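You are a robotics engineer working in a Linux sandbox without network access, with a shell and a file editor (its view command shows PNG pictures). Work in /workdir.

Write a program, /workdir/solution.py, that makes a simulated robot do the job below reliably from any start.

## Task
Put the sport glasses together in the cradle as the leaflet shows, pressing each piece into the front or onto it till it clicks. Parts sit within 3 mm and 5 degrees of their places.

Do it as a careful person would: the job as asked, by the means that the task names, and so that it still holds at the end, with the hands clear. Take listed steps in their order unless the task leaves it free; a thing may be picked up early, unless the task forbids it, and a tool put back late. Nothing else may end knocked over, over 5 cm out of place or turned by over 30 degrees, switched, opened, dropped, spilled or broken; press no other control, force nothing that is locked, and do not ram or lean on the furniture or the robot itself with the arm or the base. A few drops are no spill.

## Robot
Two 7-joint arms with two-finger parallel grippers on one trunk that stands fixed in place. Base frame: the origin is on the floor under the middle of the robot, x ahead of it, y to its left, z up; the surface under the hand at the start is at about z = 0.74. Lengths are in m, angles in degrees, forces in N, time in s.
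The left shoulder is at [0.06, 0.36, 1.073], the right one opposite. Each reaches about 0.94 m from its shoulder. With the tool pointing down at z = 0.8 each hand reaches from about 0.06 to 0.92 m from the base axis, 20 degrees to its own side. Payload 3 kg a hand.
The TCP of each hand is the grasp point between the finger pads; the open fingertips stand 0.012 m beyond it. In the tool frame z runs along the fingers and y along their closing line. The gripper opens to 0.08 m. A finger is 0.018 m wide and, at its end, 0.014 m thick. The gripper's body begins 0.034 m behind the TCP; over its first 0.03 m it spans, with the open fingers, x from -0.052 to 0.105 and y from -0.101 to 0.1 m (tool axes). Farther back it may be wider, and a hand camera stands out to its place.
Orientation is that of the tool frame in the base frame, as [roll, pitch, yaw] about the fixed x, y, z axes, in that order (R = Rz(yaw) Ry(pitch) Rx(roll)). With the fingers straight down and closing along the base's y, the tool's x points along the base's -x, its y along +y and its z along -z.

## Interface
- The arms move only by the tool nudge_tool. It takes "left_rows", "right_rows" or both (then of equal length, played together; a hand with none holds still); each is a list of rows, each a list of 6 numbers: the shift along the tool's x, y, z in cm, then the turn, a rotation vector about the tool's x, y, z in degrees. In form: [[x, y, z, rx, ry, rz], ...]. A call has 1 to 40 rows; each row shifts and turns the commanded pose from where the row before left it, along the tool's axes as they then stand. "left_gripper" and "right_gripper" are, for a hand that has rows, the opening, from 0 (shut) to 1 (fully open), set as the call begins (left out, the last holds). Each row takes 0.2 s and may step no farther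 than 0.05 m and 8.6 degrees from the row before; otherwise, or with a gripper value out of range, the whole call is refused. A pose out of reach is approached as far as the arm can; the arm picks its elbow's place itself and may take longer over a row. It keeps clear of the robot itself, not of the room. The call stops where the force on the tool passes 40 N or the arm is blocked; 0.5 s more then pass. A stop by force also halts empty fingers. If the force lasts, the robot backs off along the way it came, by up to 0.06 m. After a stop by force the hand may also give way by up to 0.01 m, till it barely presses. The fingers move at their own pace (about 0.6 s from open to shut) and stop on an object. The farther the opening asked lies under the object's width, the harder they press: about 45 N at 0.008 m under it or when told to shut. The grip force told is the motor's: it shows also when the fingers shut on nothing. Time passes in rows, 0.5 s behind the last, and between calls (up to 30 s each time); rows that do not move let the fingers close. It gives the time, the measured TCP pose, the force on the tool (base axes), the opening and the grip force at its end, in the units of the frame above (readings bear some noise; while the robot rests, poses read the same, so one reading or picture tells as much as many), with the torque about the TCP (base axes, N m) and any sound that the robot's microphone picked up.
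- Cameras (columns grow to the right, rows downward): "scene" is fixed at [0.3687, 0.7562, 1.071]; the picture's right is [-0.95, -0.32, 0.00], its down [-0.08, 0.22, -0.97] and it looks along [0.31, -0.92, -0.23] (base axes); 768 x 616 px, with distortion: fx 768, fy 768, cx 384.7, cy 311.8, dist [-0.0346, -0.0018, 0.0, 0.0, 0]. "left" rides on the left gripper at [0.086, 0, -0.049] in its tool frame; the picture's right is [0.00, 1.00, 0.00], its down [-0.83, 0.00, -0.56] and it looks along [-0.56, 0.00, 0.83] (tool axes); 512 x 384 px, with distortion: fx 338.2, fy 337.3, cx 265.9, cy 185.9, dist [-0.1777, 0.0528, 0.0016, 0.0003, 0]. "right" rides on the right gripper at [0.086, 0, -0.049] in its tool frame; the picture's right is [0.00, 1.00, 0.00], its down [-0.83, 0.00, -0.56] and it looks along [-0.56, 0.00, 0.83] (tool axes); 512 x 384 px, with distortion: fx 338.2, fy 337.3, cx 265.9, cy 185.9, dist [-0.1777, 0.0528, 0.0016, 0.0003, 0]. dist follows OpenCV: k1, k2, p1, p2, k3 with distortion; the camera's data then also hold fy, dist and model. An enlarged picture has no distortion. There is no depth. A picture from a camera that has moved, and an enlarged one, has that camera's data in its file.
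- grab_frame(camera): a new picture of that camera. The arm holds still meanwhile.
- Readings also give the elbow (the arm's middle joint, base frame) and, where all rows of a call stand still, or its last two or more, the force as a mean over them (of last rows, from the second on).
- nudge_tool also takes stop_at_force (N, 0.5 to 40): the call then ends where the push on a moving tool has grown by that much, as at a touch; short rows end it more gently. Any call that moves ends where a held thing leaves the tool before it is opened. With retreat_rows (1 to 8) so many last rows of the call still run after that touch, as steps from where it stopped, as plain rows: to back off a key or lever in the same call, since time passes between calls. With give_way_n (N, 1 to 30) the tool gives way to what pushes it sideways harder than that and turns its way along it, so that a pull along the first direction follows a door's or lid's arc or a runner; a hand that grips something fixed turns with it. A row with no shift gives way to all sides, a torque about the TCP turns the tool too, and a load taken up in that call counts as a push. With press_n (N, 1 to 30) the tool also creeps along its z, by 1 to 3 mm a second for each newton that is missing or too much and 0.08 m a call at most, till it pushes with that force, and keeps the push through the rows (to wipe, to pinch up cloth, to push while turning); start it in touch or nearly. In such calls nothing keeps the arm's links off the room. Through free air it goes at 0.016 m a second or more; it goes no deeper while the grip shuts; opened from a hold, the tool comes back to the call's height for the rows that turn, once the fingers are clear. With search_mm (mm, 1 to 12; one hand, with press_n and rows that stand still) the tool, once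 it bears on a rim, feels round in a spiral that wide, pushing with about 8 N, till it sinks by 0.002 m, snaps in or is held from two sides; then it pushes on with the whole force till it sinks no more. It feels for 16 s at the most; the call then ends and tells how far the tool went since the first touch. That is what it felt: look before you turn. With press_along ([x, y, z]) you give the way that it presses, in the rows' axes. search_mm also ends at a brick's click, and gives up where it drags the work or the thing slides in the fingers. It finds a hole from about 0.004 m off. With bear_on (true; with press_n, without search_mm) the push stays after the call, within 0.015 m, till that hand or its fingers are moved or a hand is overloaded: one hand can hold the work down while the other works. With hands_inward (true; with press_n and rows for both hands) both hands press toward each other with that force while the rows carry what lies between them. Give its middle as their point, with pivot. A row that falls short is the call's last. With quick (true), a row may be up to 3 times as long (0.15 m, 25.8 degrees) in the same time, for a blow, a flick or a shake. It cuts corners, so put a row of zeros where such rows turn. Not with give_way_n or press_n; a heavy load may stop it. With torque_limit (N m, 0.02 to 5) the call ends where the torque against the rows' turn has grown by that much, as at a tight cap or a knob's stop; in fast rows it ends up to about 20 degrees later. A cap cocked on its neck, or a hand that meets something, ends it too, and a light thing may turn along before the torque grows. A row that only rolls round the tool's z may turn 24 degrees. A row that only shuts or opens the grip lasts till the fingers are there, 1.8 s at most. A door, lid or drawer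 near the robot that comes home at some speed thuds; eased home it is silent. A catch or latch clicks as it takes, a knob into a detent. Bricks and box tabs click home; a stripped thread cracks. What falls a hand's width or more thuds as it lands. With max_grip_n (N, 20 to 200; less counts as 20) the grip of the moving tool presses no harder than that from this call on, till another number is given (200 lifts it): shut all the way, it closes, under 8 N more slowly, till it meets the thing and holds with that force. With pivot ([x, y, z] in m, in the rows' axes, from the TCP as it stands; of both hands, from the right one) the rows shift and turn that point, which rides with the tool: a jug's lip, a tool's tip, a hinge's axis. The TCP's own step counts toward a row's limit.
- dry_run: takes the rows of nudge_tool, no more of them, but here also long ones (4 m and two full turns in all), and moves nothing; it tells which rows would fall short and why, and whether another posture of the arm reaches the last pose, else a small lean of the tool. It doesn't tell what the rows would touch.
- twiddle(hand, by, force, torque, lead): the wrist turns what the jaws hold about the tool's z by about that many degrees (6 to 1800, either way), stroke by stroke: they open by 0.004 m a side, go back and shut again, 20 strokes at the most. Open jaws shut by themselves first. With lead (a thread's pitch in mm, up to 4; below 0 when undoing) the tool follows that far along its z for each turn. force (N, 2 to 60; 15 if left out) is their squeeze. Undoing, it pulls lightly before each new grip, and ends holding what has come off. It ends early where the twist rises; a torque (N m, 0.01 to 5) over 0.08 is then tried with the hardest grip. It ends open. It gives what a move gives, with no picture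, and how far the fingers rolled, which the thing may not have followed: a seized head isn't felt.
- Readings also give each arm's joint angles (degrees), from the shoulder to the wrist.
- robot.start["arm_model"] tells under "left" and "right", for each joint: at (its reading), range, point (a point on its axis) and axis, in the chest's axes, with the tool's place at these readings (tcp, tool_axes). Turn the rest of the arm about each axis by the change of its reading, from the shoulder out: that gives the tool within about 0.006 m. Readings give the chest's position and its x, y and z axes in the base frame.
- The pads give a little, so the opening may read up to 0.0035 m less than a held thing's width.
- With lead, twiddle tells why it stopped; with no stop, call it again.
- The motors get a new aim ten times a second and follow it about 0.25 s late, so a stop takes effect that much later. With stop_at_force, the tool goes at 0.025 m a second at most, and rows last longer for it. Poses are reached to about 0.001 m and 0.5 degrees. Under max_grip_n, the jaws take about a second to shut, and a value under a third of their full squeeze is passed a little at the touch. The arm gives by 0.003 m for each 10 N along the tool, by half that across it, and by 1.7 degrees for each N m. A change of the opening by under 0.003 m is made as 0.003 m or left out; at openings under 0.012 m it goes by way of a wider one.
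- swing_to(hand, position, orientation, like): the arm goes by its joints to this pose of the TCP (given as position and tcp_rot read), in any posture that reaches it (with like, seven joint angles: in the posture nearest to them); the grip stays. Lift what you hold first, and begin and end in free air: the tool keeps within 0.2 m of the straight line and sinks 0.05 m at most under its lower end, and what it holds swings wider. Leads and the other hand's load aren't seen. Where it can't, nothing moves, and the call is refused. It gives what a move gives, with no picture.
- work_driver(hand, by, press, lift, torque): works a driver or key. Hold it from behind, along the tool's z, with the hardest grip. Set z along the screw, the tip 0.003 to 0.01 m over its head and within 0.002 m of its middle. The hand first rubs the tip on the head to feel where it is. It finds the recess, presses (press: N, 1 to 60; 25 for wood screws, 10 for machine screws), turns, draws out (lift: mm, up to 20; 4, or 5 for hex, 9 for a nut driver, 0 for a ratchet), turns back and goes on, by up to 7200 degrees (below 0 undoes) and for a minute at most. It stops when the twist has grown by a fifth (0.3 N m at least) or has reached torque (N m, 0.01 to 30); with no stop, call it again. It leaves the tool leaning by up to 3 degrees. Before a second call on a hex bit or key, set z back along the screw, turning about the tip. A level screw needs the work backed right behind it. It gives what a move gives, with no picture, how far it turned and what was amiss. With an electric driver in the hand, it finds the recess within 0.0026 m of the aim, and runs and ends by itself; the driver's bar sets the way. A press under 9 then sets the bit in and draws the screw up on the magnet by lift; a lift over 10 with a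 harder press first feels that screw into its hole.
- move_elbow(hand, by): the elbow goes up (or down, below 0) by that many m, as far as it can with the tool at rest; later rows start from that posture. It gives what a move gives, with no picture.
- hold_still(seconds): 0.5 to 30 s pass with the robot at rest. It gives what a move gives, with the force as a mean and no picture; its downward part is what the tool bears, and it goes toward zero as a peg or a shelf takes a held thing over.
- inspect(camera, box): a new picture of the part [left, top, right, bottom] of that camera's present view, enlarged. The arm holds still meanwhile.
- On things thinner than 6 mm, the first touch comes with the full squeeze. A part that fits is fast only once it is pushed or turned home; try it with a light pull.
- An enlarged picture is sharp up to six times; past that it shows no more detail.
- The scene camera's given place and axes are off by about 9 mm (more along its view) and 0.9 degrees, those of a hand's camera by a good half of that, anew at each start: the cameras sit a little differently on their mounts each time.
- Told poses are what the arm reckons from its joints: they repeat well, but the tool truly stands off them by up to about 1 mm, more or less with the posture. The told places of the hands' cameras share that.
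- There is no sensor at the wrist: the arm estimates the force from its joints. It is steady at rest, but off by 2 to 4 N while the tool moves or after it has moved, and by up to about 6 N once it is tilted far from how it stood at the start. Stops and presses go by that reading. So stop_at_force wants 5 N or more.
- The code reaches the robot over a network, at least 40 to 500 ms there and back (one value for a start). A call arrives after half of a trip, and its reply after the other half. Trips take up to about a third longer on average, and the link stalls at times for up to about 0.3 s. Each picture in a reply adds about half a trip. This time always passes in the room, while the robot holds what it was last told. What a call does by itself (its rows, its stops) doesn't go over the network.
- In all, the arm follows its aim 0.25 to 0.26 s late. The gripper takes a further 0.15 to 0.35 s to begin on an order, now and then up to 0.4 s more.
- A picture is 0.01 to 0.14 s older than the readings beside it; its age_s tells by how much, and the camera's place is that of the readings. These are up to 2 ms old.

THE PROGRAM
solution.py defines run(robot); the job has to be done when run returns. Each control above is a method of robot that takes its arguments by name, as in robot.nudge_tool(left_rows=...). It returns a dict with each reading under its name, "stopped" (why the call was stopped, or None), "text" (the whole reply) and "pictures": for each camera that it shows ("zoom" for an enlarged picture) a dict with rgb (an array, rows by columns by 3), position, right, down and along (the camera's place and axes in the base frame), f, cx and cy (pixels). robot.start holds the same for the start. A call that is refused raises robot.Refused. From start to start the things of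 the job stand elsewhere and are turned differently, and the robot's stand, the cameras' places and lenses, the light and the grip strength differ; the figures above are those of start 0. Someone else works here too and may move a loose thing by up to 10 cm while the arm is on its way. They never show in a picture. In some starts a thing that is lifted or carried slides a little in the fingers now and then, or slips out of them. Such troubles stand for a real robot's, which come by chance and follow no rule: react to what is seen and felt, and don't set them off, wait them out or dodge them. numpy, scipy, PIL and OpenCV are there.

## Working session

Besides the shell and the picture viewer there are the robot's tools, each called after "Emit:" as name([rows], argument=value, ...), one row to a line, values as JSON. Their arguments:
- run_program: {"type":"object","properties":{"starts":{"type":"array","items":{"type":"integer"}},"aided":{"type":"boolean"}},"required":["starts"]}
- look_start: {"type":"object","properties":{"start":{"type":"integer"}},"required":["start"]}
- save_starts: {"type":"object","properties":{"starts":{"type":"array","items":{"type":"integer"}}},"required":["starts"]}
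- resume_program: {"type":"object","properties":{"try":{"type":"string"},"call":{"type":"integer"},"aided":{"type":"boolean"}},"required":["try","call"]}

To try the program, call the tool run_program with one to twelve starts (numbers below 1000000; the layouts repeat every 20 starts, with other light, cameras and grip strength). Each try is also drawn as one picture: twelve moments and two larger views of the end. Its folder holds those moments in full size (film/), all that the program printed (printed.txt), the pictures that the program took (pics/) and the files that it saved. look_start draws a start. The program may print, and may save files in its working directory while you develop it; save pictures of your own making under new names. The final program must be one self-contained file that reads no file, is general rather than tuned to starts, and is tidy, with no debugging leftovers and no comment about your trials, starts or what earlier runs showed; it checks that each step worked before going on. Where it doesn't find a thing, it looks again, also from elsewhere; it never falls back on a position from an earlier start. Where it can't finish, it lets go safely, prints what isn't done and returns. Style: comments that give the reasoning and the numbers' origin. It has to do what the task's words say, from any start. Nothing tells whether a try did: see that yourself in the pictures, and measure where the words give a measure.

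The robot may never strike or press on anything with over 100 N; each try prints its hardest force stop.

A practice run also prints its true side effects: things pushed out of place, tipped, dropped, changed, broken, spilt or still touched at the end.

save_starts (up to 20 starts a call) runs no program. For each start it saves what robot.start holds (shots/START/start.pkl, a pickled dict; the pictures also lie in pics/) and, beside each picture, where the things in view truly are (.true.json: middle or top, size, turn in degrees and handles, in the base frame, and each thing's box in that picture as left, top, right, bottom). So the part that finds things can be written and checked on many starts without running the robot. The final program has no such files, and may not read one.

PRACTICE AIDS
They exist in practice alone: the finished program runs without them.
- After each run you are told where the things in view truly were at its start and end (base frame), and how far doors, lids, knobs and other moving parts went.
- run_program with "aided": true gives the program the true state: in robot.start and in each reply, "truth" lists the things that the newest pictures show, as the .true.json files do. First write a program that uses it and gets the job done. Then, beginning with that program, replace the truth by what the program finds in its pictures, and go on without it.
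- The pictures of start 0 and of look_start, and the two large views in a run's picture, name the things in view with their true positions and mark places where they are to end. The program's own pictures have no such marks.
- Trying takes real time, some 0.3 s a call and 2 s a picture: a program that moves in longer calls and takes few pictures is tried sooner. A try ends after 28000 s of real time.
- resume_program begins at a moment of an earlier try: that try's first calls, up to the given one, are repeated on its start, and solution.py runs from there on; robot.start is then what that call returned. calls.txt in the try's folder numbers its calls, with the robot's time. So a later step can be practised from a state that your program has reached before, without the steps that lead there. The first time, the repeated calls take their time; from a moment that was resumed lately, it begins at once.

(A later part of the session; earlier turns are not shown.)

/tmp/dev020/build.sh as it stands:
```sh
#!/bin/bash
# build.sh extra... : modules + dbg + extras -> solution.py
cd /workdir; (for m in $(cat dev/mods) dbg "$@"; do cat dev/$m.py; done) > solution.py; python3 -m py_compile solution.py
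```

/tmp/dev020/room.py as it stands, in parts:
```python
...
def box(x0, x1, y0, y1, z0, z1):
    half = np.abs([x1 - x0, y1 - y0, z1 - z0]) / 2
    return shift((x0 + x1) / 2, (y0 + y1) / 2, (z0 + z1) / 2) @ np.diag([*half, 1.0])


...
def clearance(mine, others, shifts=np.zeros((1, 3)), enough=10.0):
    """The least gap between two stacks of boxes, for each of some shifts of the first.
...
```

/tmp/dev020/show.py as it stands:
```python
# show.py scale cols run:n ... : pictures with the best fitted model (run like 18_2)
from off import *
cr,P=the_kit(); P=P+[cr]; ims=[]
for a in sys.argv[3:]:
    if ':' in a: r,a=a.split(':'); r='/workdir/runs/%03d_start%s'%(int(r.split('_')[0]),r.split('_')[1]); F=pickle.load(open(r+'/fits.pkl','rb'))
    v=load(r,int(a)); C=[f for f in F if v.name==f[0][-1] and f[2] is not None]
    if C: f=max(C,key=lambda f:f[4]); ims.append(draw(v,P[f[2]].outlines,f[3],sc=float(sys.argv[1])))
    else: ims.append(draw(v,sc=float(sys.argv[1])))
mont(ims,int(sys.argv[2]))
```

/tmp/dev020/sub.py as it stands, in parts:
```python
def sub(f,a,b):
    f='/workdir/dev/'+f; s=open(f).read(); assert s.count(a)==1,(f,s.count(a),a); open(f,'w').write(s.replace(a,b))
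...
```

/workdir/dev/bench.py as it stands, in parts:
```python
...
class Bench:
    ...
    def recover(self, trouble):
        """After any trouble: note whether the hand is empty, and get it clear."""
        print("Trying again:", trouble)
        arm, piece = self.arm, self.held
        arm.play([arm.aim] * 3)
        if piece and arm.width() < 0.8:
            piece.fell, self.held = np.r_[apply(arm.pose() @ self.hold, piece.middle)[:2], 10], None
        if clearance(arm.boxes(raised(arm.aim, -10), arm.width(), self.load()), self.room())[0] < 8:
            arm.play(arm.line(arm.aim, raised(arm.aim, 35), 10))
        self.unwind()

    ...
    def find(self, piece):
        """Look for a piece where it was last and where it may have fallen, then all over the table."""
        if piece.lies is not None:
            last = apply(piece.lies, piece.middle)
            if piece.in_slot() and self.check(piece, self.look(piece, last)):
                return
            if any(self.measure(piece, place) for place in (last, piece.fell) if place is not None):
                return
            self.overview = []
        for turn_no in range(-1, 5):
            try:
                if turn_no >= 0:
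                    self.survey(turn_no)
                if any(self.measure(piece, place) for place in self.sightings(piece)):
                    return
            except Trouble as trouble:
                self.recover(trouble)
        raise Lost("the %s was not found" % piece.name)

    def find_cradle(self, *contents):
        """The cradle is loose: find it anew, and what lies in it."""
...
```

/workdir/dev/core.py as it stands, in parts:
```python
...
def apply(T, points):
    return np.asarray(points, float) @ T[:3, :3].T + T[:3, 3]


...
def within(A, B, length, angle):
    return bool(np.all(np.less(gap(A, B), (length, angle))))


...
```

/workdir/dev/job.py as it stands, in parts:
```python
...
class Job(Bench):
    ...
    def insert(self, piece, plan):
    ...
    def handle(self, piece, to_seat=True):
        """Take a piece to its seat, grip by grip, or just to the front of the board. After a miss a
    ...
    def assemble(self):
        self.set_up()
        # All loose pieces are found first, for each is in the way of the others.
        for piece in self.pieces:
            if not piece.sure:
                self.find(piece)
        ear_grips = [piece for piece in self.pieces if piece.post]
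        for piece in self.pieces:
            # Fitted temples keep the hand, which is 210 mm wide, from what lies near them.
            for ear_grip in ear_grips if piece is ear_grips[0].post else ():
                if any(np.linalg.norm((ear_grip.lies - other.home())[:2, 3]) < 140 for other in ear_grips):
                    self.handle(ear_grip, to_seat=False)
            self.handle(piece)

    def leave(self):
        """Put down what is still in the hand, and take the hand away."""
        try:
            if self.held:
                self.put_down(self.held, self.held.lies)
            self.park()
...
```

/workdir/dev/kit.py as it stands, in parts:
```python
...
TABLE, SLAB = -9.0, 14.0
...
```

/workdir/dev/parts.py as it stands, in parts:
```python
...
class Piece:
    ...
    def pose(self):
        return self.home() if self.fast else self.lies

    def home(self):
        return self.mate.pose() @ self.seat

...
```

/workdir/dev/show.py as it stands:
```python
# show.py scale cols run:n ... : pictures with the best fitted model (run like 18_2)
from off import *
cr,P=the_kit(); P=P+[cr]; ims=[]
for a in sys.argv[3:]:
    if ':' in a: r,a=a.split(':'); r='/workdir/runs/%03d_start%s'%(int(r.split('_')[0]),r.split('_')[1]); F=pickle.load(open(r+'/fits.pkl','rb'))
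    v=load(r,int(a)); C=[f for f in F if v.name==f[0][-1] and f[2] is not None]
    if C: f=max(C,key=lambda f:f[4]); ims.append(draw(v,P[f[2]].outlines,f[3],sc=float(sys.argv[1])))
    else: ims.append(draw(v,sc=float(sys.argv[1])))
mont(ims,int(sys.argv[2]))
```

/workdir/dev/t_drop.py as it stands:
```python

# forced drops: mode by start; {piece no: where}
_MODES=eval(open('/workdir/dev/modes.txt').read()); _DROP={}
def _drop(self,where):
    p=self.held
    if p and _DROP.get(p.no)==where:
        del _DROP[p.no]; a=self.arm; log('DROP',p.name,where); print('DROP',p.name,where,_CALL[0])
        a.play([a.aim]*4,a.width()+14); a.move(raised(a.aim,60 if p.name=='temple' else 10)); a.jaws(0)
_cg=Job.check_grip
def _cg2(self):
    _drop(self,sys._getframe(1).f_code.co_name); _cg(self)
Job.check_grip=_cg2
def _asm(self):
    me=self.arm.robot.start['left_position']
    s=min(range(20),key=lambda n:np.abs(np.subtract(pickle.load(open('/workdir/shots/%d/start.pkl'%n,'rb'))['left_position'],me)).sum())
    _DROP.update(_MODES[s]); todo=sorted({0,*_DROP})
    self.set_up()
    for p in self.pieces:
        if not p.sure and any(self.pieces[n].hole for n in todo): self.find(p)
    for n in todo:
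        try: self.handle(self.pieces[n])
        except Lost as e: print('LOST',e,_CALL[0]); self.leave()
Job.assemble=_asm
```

```bash
cd /workdir/dev; python3 show.py 0.6 3 25_7:438 442 25_2:585 589 25_8:108 112 2>&1 | tail -3
```

```text
(no output)
```

View /workdir/v/m.png

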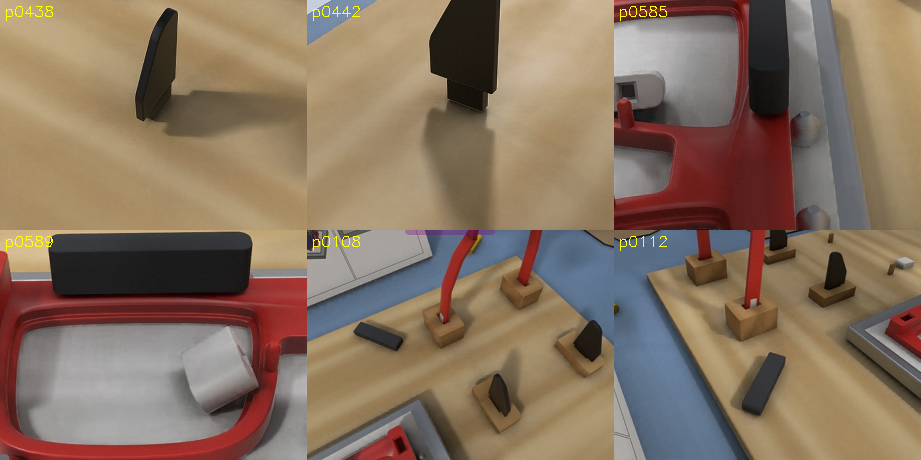

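```bash
cd /workdir/dev; cat > /tmp/ed5.py <<'EOF'
import sys; sys.path.insert(0,'/workdir/dev')
from sub import *
sub('bench.py','''            piece.fell, self.held = np.r_[apply(arm.pose() @ self.hold, piece.middle)[:2], 10], None
''','''            x, y, _ = apply(arm.pose() @ self.hold, piece.middle)
            on_cradle = clearance([box(x - 1, x + 1, y - 1, y + 1, 0, 2)], self.cradle.lies @ self.cradle.bulk)[0] < 0
            piece.fell, self.held = np.array([x, y, 10 + SLAB * on_cradle]), None
''')
sub('job.py','''            self.handle(piece)

    def leave''','''            self.handle(piece)
        front = self.pieces[0]
        self.find_cradle(front)
        if not within(front.lies, front.home(), 3, 5):
            print("Not done: the glasses do not sit square in the cradle.")

    def leave''')
sub('job.py','''        except Trouble as trouble:
            print("The hand is not parked:", trouble)''','''        except (Trouble, self.arm.robot.Refused) as trouble:
            print("The hand is not parked:", trouble)''')
EOF
python3 /tmp/ed5.py; cat > modes.txt <<'EOF'
{2:{3:'insert',6:'insert'}, 13:{1:'check_hold',2:'check_hold'}, 7:{7:'pick',8:'check_hold'}, 11:{7:'insert',10:'pick'}}
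EOF
cat >> t_drop.py <<'EOF'
    
EOF
python3 - <<'EOF'
s=open('/workdir/dev/t_drop.py').read()
s=s.replace("def _asm(self):","_asm0=Job.assemble\ndef _asm(self):").replace("    _DROP.update(","    if s not in _MODES: return _asm0(self)\n    _DROP.update(")
open('/workdir/dev/t_drop.py','w').write(s.rstrip()+'\n')
EOF
./build.sh; cd ..; OMP_NUM_THREADS=1 python3 dev/smoke.py 2 2>&1 | tail -5; dev/build.sh t_drop
```

```text
calls 699 real 37 llnnbbssttee
```

Emit:
run_program(starts=[2,7,11,13,8,10,0,18], aided=true)

```text
start 2: the program ran to its end; ended at 1316 s after 805 calls; force stops 0; side effects: none; picture: runs/026_start2/film.png
truly, at the start (base frame, m): frame front middle [0.791, 0.183, 0.767], turned -97.0 degrees; left mirror lens middle [0.673, 0.168, 0.764], turned -97.0 degrees; nose pad middle [0.549, -0.048, 0.753], turned -24.0 degrees; brow pad middle [0.482, -0.112, 0.753], turned 178.0 degrees; side shield middle [0.659, -0.204, 0.772], turned -97.0 degrees; left sport temple middle [0.738, -0.207, 0.816], turned -97.0 degrees; ear grip middle [0.781, -0.156, 0.753], turned 75.0 degrees; right mirror lens middle [0.683, 0.252, 0.764], turned -97.0 degrees; nose pad middle [0.699, 0.205, 0.753], turned 21.0 degrees; brow pad middle [0.481, 0.0, 0.753], turned -81.0 degrees; side shield middle [0.669, -0.118, 0.772], turned -97.0 degrees; right sport temple middle [0.747, -0.133, 0.816], turned -97.0 degrees; ear grip middle [0.571, -0.136, 0.753], turned -128.0 degrees; brown mailer left wall top middle [0.571, -0.321, 0.741], turned to 0.0 degrees (shut 90.0, open 0.0); brown mailer left outer wall middle [0.567, -0.356, 0.741], turned to -0.0 degrees (shut 90.0, open 0.0); brown mailer left inner wall middle [0.575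, -0.287, 0.741], turned to 0.0 degrees (shut 90.0, open 0.0)
truly, at the end (base frame, m): frame front middle [0.675, 0.024, 0.769], turned -97.0 degrees; left mirror lens middle [0.673, 0.168, 0.764], turned -97.0 degrees; nose pad middle [0.549, -0.048, 0.753], turned -33.0 degrees; brow pad middle [0.482, -0.112, 0.753], turned 178.0 degrees; side shield middle [0.659, -0.204, 0.772], turned -97.0 degrees; left sport temple middle [0.738, -0.207, 0.816], turned -97.0 degrees; ear grip middle [0.781, -0.156, 0.753], turned 77.0 degrees; right mirror lens middle [0.683, 0.252, 0.764], turned -97.0 degrees; nose pad middle [0.671, 0.036, 0.775], turned 83.0 degrees; brow pad middle [0.694, -0.012, 0.774], turned -97.0 degrees; side shield middle [0.669, -0.118, 0.772], turned -97.0 degrees; right sport temple middle [0.747, -0.134, 0.816], turned -97.0 degrees; ear grip middle [0.571, -0.136, 0.753], turned -131.0 degrees
truly, parts that move: brown mailer left wall top turns from 90 (shut) to 0 (open) degrees: 0 at the start, 0 to 0 on the way, 0 at the end; brown mailer left outer wall turns from 90 (shut) to 0 (open) degrees: -0 at the start, -0 to -0 on the way, -0 at the end; brown mailer left inner wall turns from 90 (shut) to 0 (open) degrees: 0 at the start, 0 to 0 on the way, 0 at the end; brown mailer left lid wing turns from 90 (shut) to 0 (open) degrees: 0 at the start, 0 to 0 on the way, 0 at the end; brown mailer left back ear turns from 90 (shut) to 0 (open) degrees: 0 at the start, 0 to 0 on the way, 0 at the end; brown mailer left front ear turns from 90 (shut) to 0 (open) degrees: -0 at the start, -0 to -0 on the way, -0 at the end
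DROP nose pad insert 261
Trying again: the nose pad slipped out
LOST the nose pad was not found 546
DROP brow pad insert 605
Trying again: the brow pad slipped out
calls 805 real 1711 -----b------

start 7: the program ran to its end; ended at 1423 s after 813 calls; force stops 0; side effects: none; picture: runs/026_start7/film.png
truly, at the start (base frame, m): frame front middle [0.763, 0.226, 0.767], turned -85.0 degrees; left mirror lens middle [0.65, 0.186, 0.764], turned -85.0 degrees; nose pad middle [0.758, -0.034, 0.753], turned 19.0 degrees; brow pad middle [0.608, -0.119, 0.753], turned -122.0 degrees; side shield middle [0.712, -0.181, 0.772], turned -85.0 degrees; left sport temple middle [0.791, -0.168, 0.816], turned -85.0 degrees; ear grip middle [0.711, -0.159, 0.753], turned 127.0 degrees; right mirror lens middle [0.643, 0.27, 0.764], turned -85.0 degrees; nose pad middle [0.602, 0.013, 0.753], turned -23.0 degrees; brow pad middle [0.634, -0.313, 0.747], turned 164.0 degrees; side shield middle [0.705, -0.095, 0.772], turned -85.0 degrees; right sport temple middle [0.784, -0.093, 0.816], turned -85.0 degrees; ear grip middle [0.741, 0.086, 0.753], turned -53.0 degrees; brown mailer left inner wall middle [0.618, -0.319, 0.741], turned to 0.0 degrees (shut 90.0, open 0.0); brown mailer left wall top middle [0.619, -0.353, 0.741], turned to 0.0 degrees (shut 90.0, open 0.0); glasses job board middle [0.654, 0.043, 0.754], turned -85.0 degrees
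truly, at the end (base frame, m): frame front middle [0.682, 0.046, 0.769], turned -84.0 degrees; left mirror lens middle [0.65, 0.186, 0.764], turned -85.0 degrees; nose pad middle [0.758, -0.034, 0.753], turned 18.0 degrees; brow pad middle [0.608, -0.119, 0.753], turned -122.0 degrees; side shield middle [0.525, 0.033, 0.75], turned 10.0 degrees; left sport temple middle [0.791, -0.167, 0.816], turned -85.0 degrees; ear grip middle [0.711, -0.158, 0.753], turned 133.0 degrees; right mirror lens middle [0.643, 0.271, 0.764], turned -85.0 degrees; nose pad middle [0.603, 0.013, 0.753], turned -27.0 degrees; brow pad middle [0.634, -0.313, 0.747], turned 164.0 degrees; side shield middle [0.667, 0.115, 0.789], turned -85.0 degrees; right sport temple middle [0.785, -0.094, 0.816], turned -85.0 degrees; ear grip middle [0.741, 0.086, 0.753], turned -56.0 degrees
truly, parts that move: brown mailer left inner wall turns from 90 (shut) to 0 (open) degrees: 0 at the start, 0 to 0 on the way, 0 at the end; brown mailer left wall top turns from 90 (shut) to 0 (open) degrees: 0 at the start, 0 to 0 on the way, 0 at the end; brown mailer left back ear turns from 90 (shut) to 0 (open) degrees: 0 at the start, 0 to 0 on the way, 0 at the end; brown mailer left outer wall turns from 90 (shut) to 0 (open) degrees: -0 at the start, -0 to -0 on the way, -0 at the end
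DROP side shield pick 99
Trying again: the side shield slipped out
DROP side shield check_hold 155
Trying again: the side shield slipped out
Trying again: the side shield is not where it was
LOST the side shield could not be fitted 809
calls 813 real 2073 ------s-----

start 11: the program ran to its end; ended at 692 s after 401 calls; force stops 0; side effects: none; picture: runs/026_start11/film.png
truly, at the start (base frame, m): frame front middle [0.803, 0.229, 0.767], turned -92.0 degrees; left mirror lens middle [0.686, 0.204, 0.764], turned -92.0 degrees; nose pad middle [0.536, 0.285, 0.753], turned 17.0 degrees; brow pad middle [0.782, -0.271, 0.744], turned -118.0 degrees; side shield middle [0.701, -0.167, 0.772], turned -92.0 degrees; left sport temple middle [0.78, -0.165, 0.816], turned -92.0 degrees; ear grip middle [0.821, 0.03, 0.753], turned -12.0 degrees; right mirror lens middle [0.689, 0.289, 0.764], turned -92.0 degrees; nose pad middle [0.782, 0.068, 0.753], turned 29.0 degrees; brow pad middle [0.837, -0.27, 0.744], turned 103.0 degrees; side shield middle [0.704, -0.081, 0.772], turned -92.0 degrees; right sport temple middle [0.783, -0.09, 0.816], turned -92.0 degrees; ear grip middle [0.631, 0.167, 0.753], turned 114.0 degrees; brown mailer left front ear middle [0.532, -0.331, 0.741], turned to -0.0 degrees (shut 90.0, open 0.0); glazing cradle middle [0.696, 0.061, 0.759], turned -92.0 degrees; glasses job board middle [0.671, 0.062, 0.754], turned -92.0 degrees
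truly, at the end (base frame, m): frame front middle [0.699, 0.061, 0.769], turned -93.0 degrees; left mirror lens middle [0.686, 0.204, 0.764], turned -92.0 degrees; nose pad middle [0.536, 0.285, 0.753], turned 17.0 degrees; brow pad middle [0.782, -0.271, 0.744], turned -118.0 degrees; side shield middle [0.701, -0.167, 0.772], turned -92.0 degrees; left sport temple middle [0.711, -0.008, 0.833], turned -93.0 degrees; ear grip middle [0.821, 0.03, 0.753], turned -13.0 degrees; right mirror lens middle [0.689, 0.289, 0.764], turned -92.0 degrees; nose pad middle [0.782, 0.068, 0.753], turned 30.0 degrees; brow pad middle [0.837, -0.27, 0.744], turned 103.0 degrees; side shield middle [0.696, 0.131, 0.79], turned -92.0 degrees; right sport temple middle [0.783, -0.091, 0.816], turned -92.0 degrees; ear grip middle [0.631, 0.167, 0.753], turned 120.0 degrees
truly, parts that move: brown mailer left front ear turns from 90 (shut) to 0 (open) degrees: -0 at the start, -0 to -0 on the way, -0 at the end; brown mailer left inner wall turns from 90 (shut) to 0 (open) degrees: 0 at the start, 0 to 0 on the way, 0 at the end; brown mailer left lid wing turns from 90 (shut) to 0 (open) degrees: 0 at the start, 0 to 0 on the way, 0 at the end; brown mailer left back ear turns from 90 (shut) to 0 (open) degrees: 0 at the start, 0 to 0 on the way, 0 at the end; brown mailer lid turns from 90 (shut) to 0 (open) degrees: -0 at the start, -0 to -0 on the way, -0 at the end; brown mailer left wall top turns from 90 (shut) to 0 (open) degrees: 0 at the start, 0 to 0 on the way, 0 at the end
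DROP side shield insert 100
Trying again: the side shield slipped out
LOST the side shield was not found 335
DROP temple pick 355
Trying again: the temple slipped out
calls 401 real 979 ---------t--

start 13: the program ran to its end; ended at 869 s after 603 calls; force stops 0; side effects: none; picture: runs/026_start13/film.png
truly, at the start (base frame, m): frame front middle [0.757, 0.081, 0.767], turned -93.0 degrees; left mirror lens middle [0.64, 0.058, 0.764], turned -93.0 degrees; nose pad middle [0.579, 0.047, 0.753], turned 34.0 degrees; brow pad middle [0.812, -0.22, 0.744], turned -77.0 degrees; side shield middle [0.652, -0.314, 0.772], turned -93.0 degrees; left sport temple middle [0.731, -0.312, 0.816], turned -93.0 degrees; ear grip middle [0.572, -0.01, 0.753], turned 150.0 degrees; right mirror lens middle [0.644, 0.142, 0.764], turned -93.0 degrees; nose pad middle [0.459, 0.144, 0.749], turned 177.0 degrees; brow pad middle [0.422, -0.334, 0.744], turned -85.0 degrees; side shield middle [0.656, -0.228, 0.772], turned -93.0 degrees; right sport temple middle [0.735, -0.238, 0.816], turned -93.0 degrees; ear grip middle [0.757, -0.079, 0.753], turned 19.0 degrees; nose rest middle [0.697, 0.286, 0.776], turned -93.0 degrees; nose rest middle [0.757, 0.283, 0.776], turned -93.0 degrees; brown mailer left inner wall middle [0.574, -0.403, 0.741], turned to 0.0 degrees (shut 90.0, open 0.0)
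truly, at the end (base frame, m): frame front middle [0.652, -0.087, 0.769], turned -93.0 degrees; left mirror lens middle [0.648, -0.124, 0.766], turned -93.0 degrees; nose pad middle [0.579, 0.047, 0.753], turned 33.0 degrees; brow pad middle [0.812, -0.22, 0.744], turned -77.0 degrees; side shield middle [0.652, -0.314, 0.772], turned -93.0 degrees; left sport temple middle [0.731, -0.312, 0.816], turned -93.0 degrees; ear grip middle [0.569, -0.005, 0.753], turned -6.0 degrees; right mirror lens middle [0.582, -0.048, 0.75], turned -94.0 degrees; nose pad middle [0.459, 0.144, 0.749], turned 177.0 degrees; brow pad middle [0.422, -0.334, 0.744], turned -85.0 degrees; side shield middle [0.656, -0.228, 0.772], turned -93.0 degrees; right sport temple middle [0.735, -0.239, 0.816], turned -93.0 degrees; ear grip middle [0.757, -0.079, 0.753], turned 18.0 degrees
truly, parts that move: brown mailer left inner wall turns from 90 (shut) to 0 (open) degrees: 0 at the start, 0 to 0 on the way, 0 at the end
Trying again: the front does not lie in the cradle
DROP lens check_hold 141
Trying again: the lens slipped out
Trying again: the jaws missed the lens
Trying again: the fingers met something over the lens
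Trying again: the jaws missed the lens
Trying again: the jaws missed the lens
Trying again: the jaws missed the lens
Trying again: the jaws missed the lens
Trying again: the fingers met something over the lens
Trying again: the jaws missed the lens
Trying again: the jaws missed the lens
Trying again: the jaws missed the lens
LOST the lens could not be fitted 436
DROP lens check_hold 456
Trying again: the lens slipped out
Trying again: the fingers met something over the lens
calls 603 real 1383 -l----------

start 8: the program ran to its end; ended at 1921 s after 1065 calls; force stops 0; side effects: none; picture: runs/026_start8/film.png
truly, at the start (base frame, m): frame front middle [0.706, 0.237, 0.767], turned -92.0 degrees; left mirror lens middle [0.589, 0.212, 0.764], turned -92.0 degrees; nose pad middle [0.509, -0.074, 0.753], turned -32.0 degrees; brow pad middle [0.502, 0.126, 0.753], turned 93.0 degrees; side shield middle [0.605, -0.16, 0.772], turned -92.0 degrees; left sport temple middle [0.684, -0.157, 0.816], turned -92.0 degrees; ear grip middle [0.782, -0.174, 0.744], turned -58.0 degrees; right mirror lens middle [0.592, 0.296, 0.764], turned -92.0 degrees; nose pad middle [0.595, 0.259, 0.753], turned 22.0 degrees; brow pad middle [0.712, -0.024, 0.753], turned 35.0 degrees; side shield middle [0.608, -0.074, 0.772], turned -92.0 degrees; right sport temple middle [0.687, -0.082, 0.816], turned -92.0 degrees; ear grip middle [0.698, 0.116, 0.753], turned -44.0 degrees; brown mailer left inner wall middle [0.528, -0.25, 0.741], turned to 0.0 degrees (shut 90.0, open 0.0); brown mailer left wall top middle [0.526, -0.284, 0.741], turned to 0.0 degrees (shut 90.0, open 0.0); brown mailer left back ear middle [0.614, -0.331, 0.741], turned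 to 0.0 degrees (shut 90.0, open 0.0)
truly, at the end (base frame, m): frame front middle [0.606, 0.067, 0.769], turned -91.0 degrees; left mirror lens middle [0.602, 0.03, 0.766], turned -91.0 degrees; nose pad middle [0.601, 0.056, 0.774], turned -90.0 degrees; brow pad middle [0.629, 0.033, 0.774], turned 89.0 degrees; side shield middle [0.597, -0.003, 0.789], turned -91.0 degrees; left sport temple middle [0.619, 0.0, 0.833], turned -90.0 degrees; ear grip middle [0.615, 0.004, 0.889], turned -90.0 degrees; right mirror lens middle [0.603, 0.105, 0.766], turned -90.0 degrees; nose pad middle [0.601, 0.078, 0.774], turned 89.0 degrees; brow pad middle [0.629, 0.101, 0.774], turned -90.0 degrees; side shield middle [0.599, 0.138, 0.789], turned -92.0 degrees; right sport temple middle [0.621, 0.135, 0.833], turned -90.0 degrees; ear grip middle [0.617, 0.131, 0.889], turned 91.0 degrees
truly, parts that move: brown mailer left inner wall turns from 90 (shut) to 0 (open) degrees: 0 at the start, 0 to 0 on the way, 0 at the end; brown mailer left wall top turns from 90 (shut) to 0 (open) degrees: 0 at the start, 0 to 0 on the way, 0 at the end; brown mailer left back ear turns from 90 (shut) to 0 (open) degrees: 0 at the start, 0 to 0 on the way, 0 at the end; brown mailer left lid wing turns from 90 (shut) to 0 (open) degrees: 0 at the start, 0 to 0 on the way, 0 at the end
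Trying again: the nose pad is not where it was
calls 1065 real 2754 llnnbbssttee

start 10: the program ran to its end; ended at 1659 s after 1035 calls; force stops 0; side effects: none; picture: runs/026_start10/film.png
truly, at the start (base frame, m): frame front middle [0.669, 0.131, 0.767], turned -94.0 degrees; left mirror lens middle [0.551, 0.109, 0.764], turned -94.0 degrees; nose pad middle [0.604, 0.162, 0.753], turned -35.0 degrees; brow pad middle [0.591, -0.362, 0.744], turned 37.0 degrees; side shield middle [0.556, -0.263, 0.772], turned -94.0 degrees; left sport temple middle [0.636, -0.262, 0.816], turned -94.0 degrees; ear grip middle [0.389, -0.319, 0.746], turned 95.0 degrees; right mirror lens middle [0.557, 0.194, 0.764], turned -94.0 degrees; nose pad middle [0.469, 0.078, 0.753], turned -37.0 degrees; brow pad middle [0.38, -0.172, 0.753], turned -119.0 degrees; side shield middle [0.562, -0.177, 0.772], turned -94.0 degrees; right sport temple middle [0.641, -0.188, 0.816], turned -94.0 degrees; ear grip middle [0.704, -0.169, 0.75], turned -1.0 degrees; glazing cradle middle [0.558, -0.034, 0.759], turned -94.0 degrees; glasses job board middle [0.533, -0.032, 0.754], turned -94.0 degrees; brown mailer left back ear middle [0.521, -0.428, 0.741], turned to 0.0 degrees (shut 90.0, open 0.0)
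truly, at the end (base frame, m): frame front middle [0.564, -0.036, 0.769], turned -92.0 degrees; left mirror lens middle [0.56, -0.073, 0.766], turned -92.0 degrees; nose pad middle [0.559, -0.047, 0.774], turned -92.0 degrees; brow pad middle [0.586, -0.071, 0.774], turned -92.0 degrees; side shield middle [0.554, -0.107, 0.789], turned -91.0 degrees; left sport temple middle [0.576, -0.104, 0.833], turned -92.0 degrees; ear grip middle [0.577, 0.027, 0.889], turned 88.0 degrees; right mirror lens middle [0.563, 0.001, 0.766], turned -92.0 degrees; nose pad middle [0.56, -0.025, 0.774], turned -92.0 degrees; brow pad middle [0.589, -0.003, 0.774], turned -93.0 degrees; side shield middle [0.56, 0.035, 0.789], turned -93.0 degrees; right sport temple middle [0.581, 0.031, 0.833], turned -92.0 degrees; ear grip middle [0.573, -0.1, 0.889], turned -92.0 degrees
truly, parts that move: brown mailer left back ear turns from 90 (shut) to 0 (open) degrees: 0 at the start, 0 to 0 on the way, 0 at the end; brown mailer left inner wall turns from 90 (shut) to 0 (open) degrees: 0 at the start, 0 to 0 on the way, 0 at the end; brown mailer left wall top turns from 90 (shut) to 0 (open) degrees: 0 at the start, 0 to 0 on the way, 0 at the end; brown mailer left lid wing turns from 90 (shut) to 0 (open) degrees: 0 at the start, 0 to 0 on the way, 0 at the end; brown mailer lid turns from 90 (shut) to 0 (open) degrees: -0 at the start, -0 to -0 on the way, -0 at the end; brown mailer left outer wall turns from 90 (shut) to 0 (open) degrees: -0 at the start, -0 to -0 on the way, -0 at the end
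calls 1035 real 2604 llnnbbssttee

start 0: the program ran to its end; ended at 1788 s after 1085 calls; force stops 0; side effects: none; picture: runs/026_start0/film.png
truly, at the start (base frame, m): frame front middle [0.803, 0.202, 0.767], turned -95.0 degrees; left mirror lens middle [0.685, 0.182, 0.764], turned -95.0 degrees; nose pad middle [0.807, 0.079, 0.753], turned 4.0 degrees; brow pad middle [0.59, -0.014, 0.753], turned 122.0 degrees; side shield middle [0.684, -0.189, 0.772], turned -95.0 degrees; left sport temple middle [0.764, -0.19, 0.816], turned -95.0 degrees; ear grip middle [0.651, -0.123, 0.753], turned -94.0 degrees; right mirror lens middle [0.692, 0.267, 0.764], turned -95.0 degrees; nose pad middle [0.846, 0.034, 0.744], turned -35.0 degrees; brow pad middle [0.607, 0.231, 0.753], turned -109.0 degrees; side shield middle [0.691, -0.104, 0.772], turned -95.0 degrees; right sport temple middle [0.77, -0.116, 0.816], turned -95.0 degrees; ear grip middle [0.529, -0.219, 0.751], turned -95.0 degrees; brown mailer left inner wall middle [0.603, -0.276, 0.741], turned to 0.0 degrees (shut 90.0, open 0.0); brown mailer left wall top middle [0.6, -0.31, 0.741], turned to 0.0 degrees (shut 90.0, open 0.0); brown mailer left outer wall middle [0.597, -0.345, 0.741], turned to -0.0 degrees (shut 90.0, open 0.0)
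truly, at the end (base frame, m): frame front middle [0.691, 0.037, 0.769], turned -95.0 degrees; left mirror lens middle [0.685, 0.001, 0.766], turned -95.0 degrees; nose pad middle [0.685, 0.027, 0.774], turned 85.0 degrees; brow pad middle [0.711, 0.001, 0.774], turned -95.0 degrees; side shield middle [0.677, -0.032, 0.789], turned -95.0 degrees; left sport temple middle [0.699, -0.031, 0.833], turned -95.0 degrees; ear grip middle [0.708, 0.1, 0.889], turned 85.0 degrees; right mirror lens middle [0.692, 0.075, 0.766], turned -95.0 degrees; nose pad middle [0.687, 0.049, 0.774], turned -94.0 degrees; brow pad middle [0.718, 0.069, 0.774], turned -95.0 degrees; side shield middle [0.69, 0.108, 0.789], turned -95.0 degrees; right sport temple middle [0.712, 0.103, 0.833], turned -95.0 degrees; ear grip middle [0.696, -0.027, 0.889], turned -96.0 degrees
truly, parts that move: brown mailer left inner wall turns from 90 (shut) to 0 (open) degrees: 0 at the start, 0 to 0 on the way, 0 at the end; brown mailer left wall top turns from 90 (shut) to 0 (open) degrees: 0 at the start, 0 to 0 on the way, 0 at the end; brown mailer left outer wall turns from 90 (shut) to 0 (open) degrees: -0 at the start, -0 to -0 on the way, -0 at the end; brown mailer left front ear turns from 90 (shut) to 0 (open) degrees: -0 at the start, -0 to -0 on the way, -0 at the end; brown mailer left back ear turns from 90 (shut) to 0 (open) degrees: 0 at the start, 0 to 0 on the way, 0 at the end; brown mailer left lid wing turns from 90 (shut) to 0 (open) degrees: 0 at the start, 0 to 0 on the way, 0 at the end
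Trying again: the jaws missed the nose pad
Trying again: the nose pad is not where it was
Trying again: the temple is stuck
calls 1085 real 2671 llnnbbssttee

start 18: the program ran to its end; ended at 1635 s after 998 calls; force stops 0; side effects: none; picture: runs/026_start18/film.png
truly, at the start (base frame, m): frame front middle [0.703, 0.133, 0.767], turned -94.0 degrees; left mirror lens middle [0.585, 0.112, 0.764], turned -94.0 degrees; nose pad middle [0.421, 0.203, 0.753], turned 26.0 degrees; brow pad middle [0.628, -0.232, 0.753], turned -82.0 degrees; side shield middle [0.588, -0.26, 0.772], turned -94.0 degrees; left sport temple middle [0.668, -0.26, 0.816], turned -94.0 degrees; ear grip middle [0.392, -0.197, 0.753], turned -87.0 degrees; right mirror lens middle [0.591, 0.197, 0.764], turned -94.0 degrees; nose pad middle [0.396, 0.167, 0.744], turned -53.0 degrees; brow pad middle [0.423, 0.091, 0.753], turned 144.0 degrees; side shield middle [0.594, -0.174, 0.772], turned -94.0 degrees; right sport temple middle [0.673, -0.185, 0.816], turned -94.0 degrees; ear grip middle [0.734, -0.146, 0.751], turned -4.0 degrees; brown mailer left inner wall middle [0.508, -0.347, 0.741], turned to 0.0 degrees (shut 90.0, open 0.0); nose rest middle [0.648, 0.34, 0.776], turned -94.0 degrees; brown mailer left wall top middle [0.506, -0.381, 0.741], turned to 0.0 degrees (shut 90.0, open 0.0)
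truly, at the end (base frame, m): frame front middle [0.6, -0.033, 0.769], turned -93.0 degrees; left mirror lens middle [0.595, -0.07, 0.766], turned -93.0 degrees; nose pad middle [0.595, -0.022, 0.774], turned 88.0 degrees; brow pad middle [0.624, 0.0, 0.774], turned -93.0 degrees; side shield middle [0.589, -0.103, 0.789], turned -93.0 degrees; left sport temple middle [0.611, -0.101, 0.833], turned -92.0 degrees; ear grip middle [0.613, 0.03, 0.889], turned 88.0 degrees; right mirror lens middle [0.598, 0.004, 0.766], turned -93.0 degrees; nose pad middle [0.594, -0.044, 0.774], turned -93.0 degrees; brow pad middle [0.621, -0.068, 0.774], turned -92.0 degrees; side shield middle [0.595, 0.038, 0.789], turned -93.0 degrees; right sport temple middle [0.617, 0.034, 0.833], turned -93.0 degrees; ear grip middle [0.607, -0.097, 0.889], turned -91.0 degrees
truly, parts that move: brown mailer left inner wall turns from 90 (shut) to 0 (open) degrees: 0 at the start, 0 to 0 on the way, 0 at the end; brown mailer left wall top turns from 90 (shut) to 0 (open) degrees: 0 at the start, 0 to 0 on the way, 0 at the end; brown mailer left back ear turns from 90 (shut) to 0 (open) degrees: 0 at the start, 0 to 0 on the way, 0 at the end; brown mailer left front ear turns from 90 (shut) to 0 (open) degrees: -0 at the start, -0 to -0 on the way, -0 at the end; brown mailer left lid wing turns from 90 (shut) to 0 (open) degrees: 0 at the start, 0 to 0 on the way, 0 at the end
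Trying again: the brow pad is not where it was
calls 998 real 2465 llnnbbssttee
```

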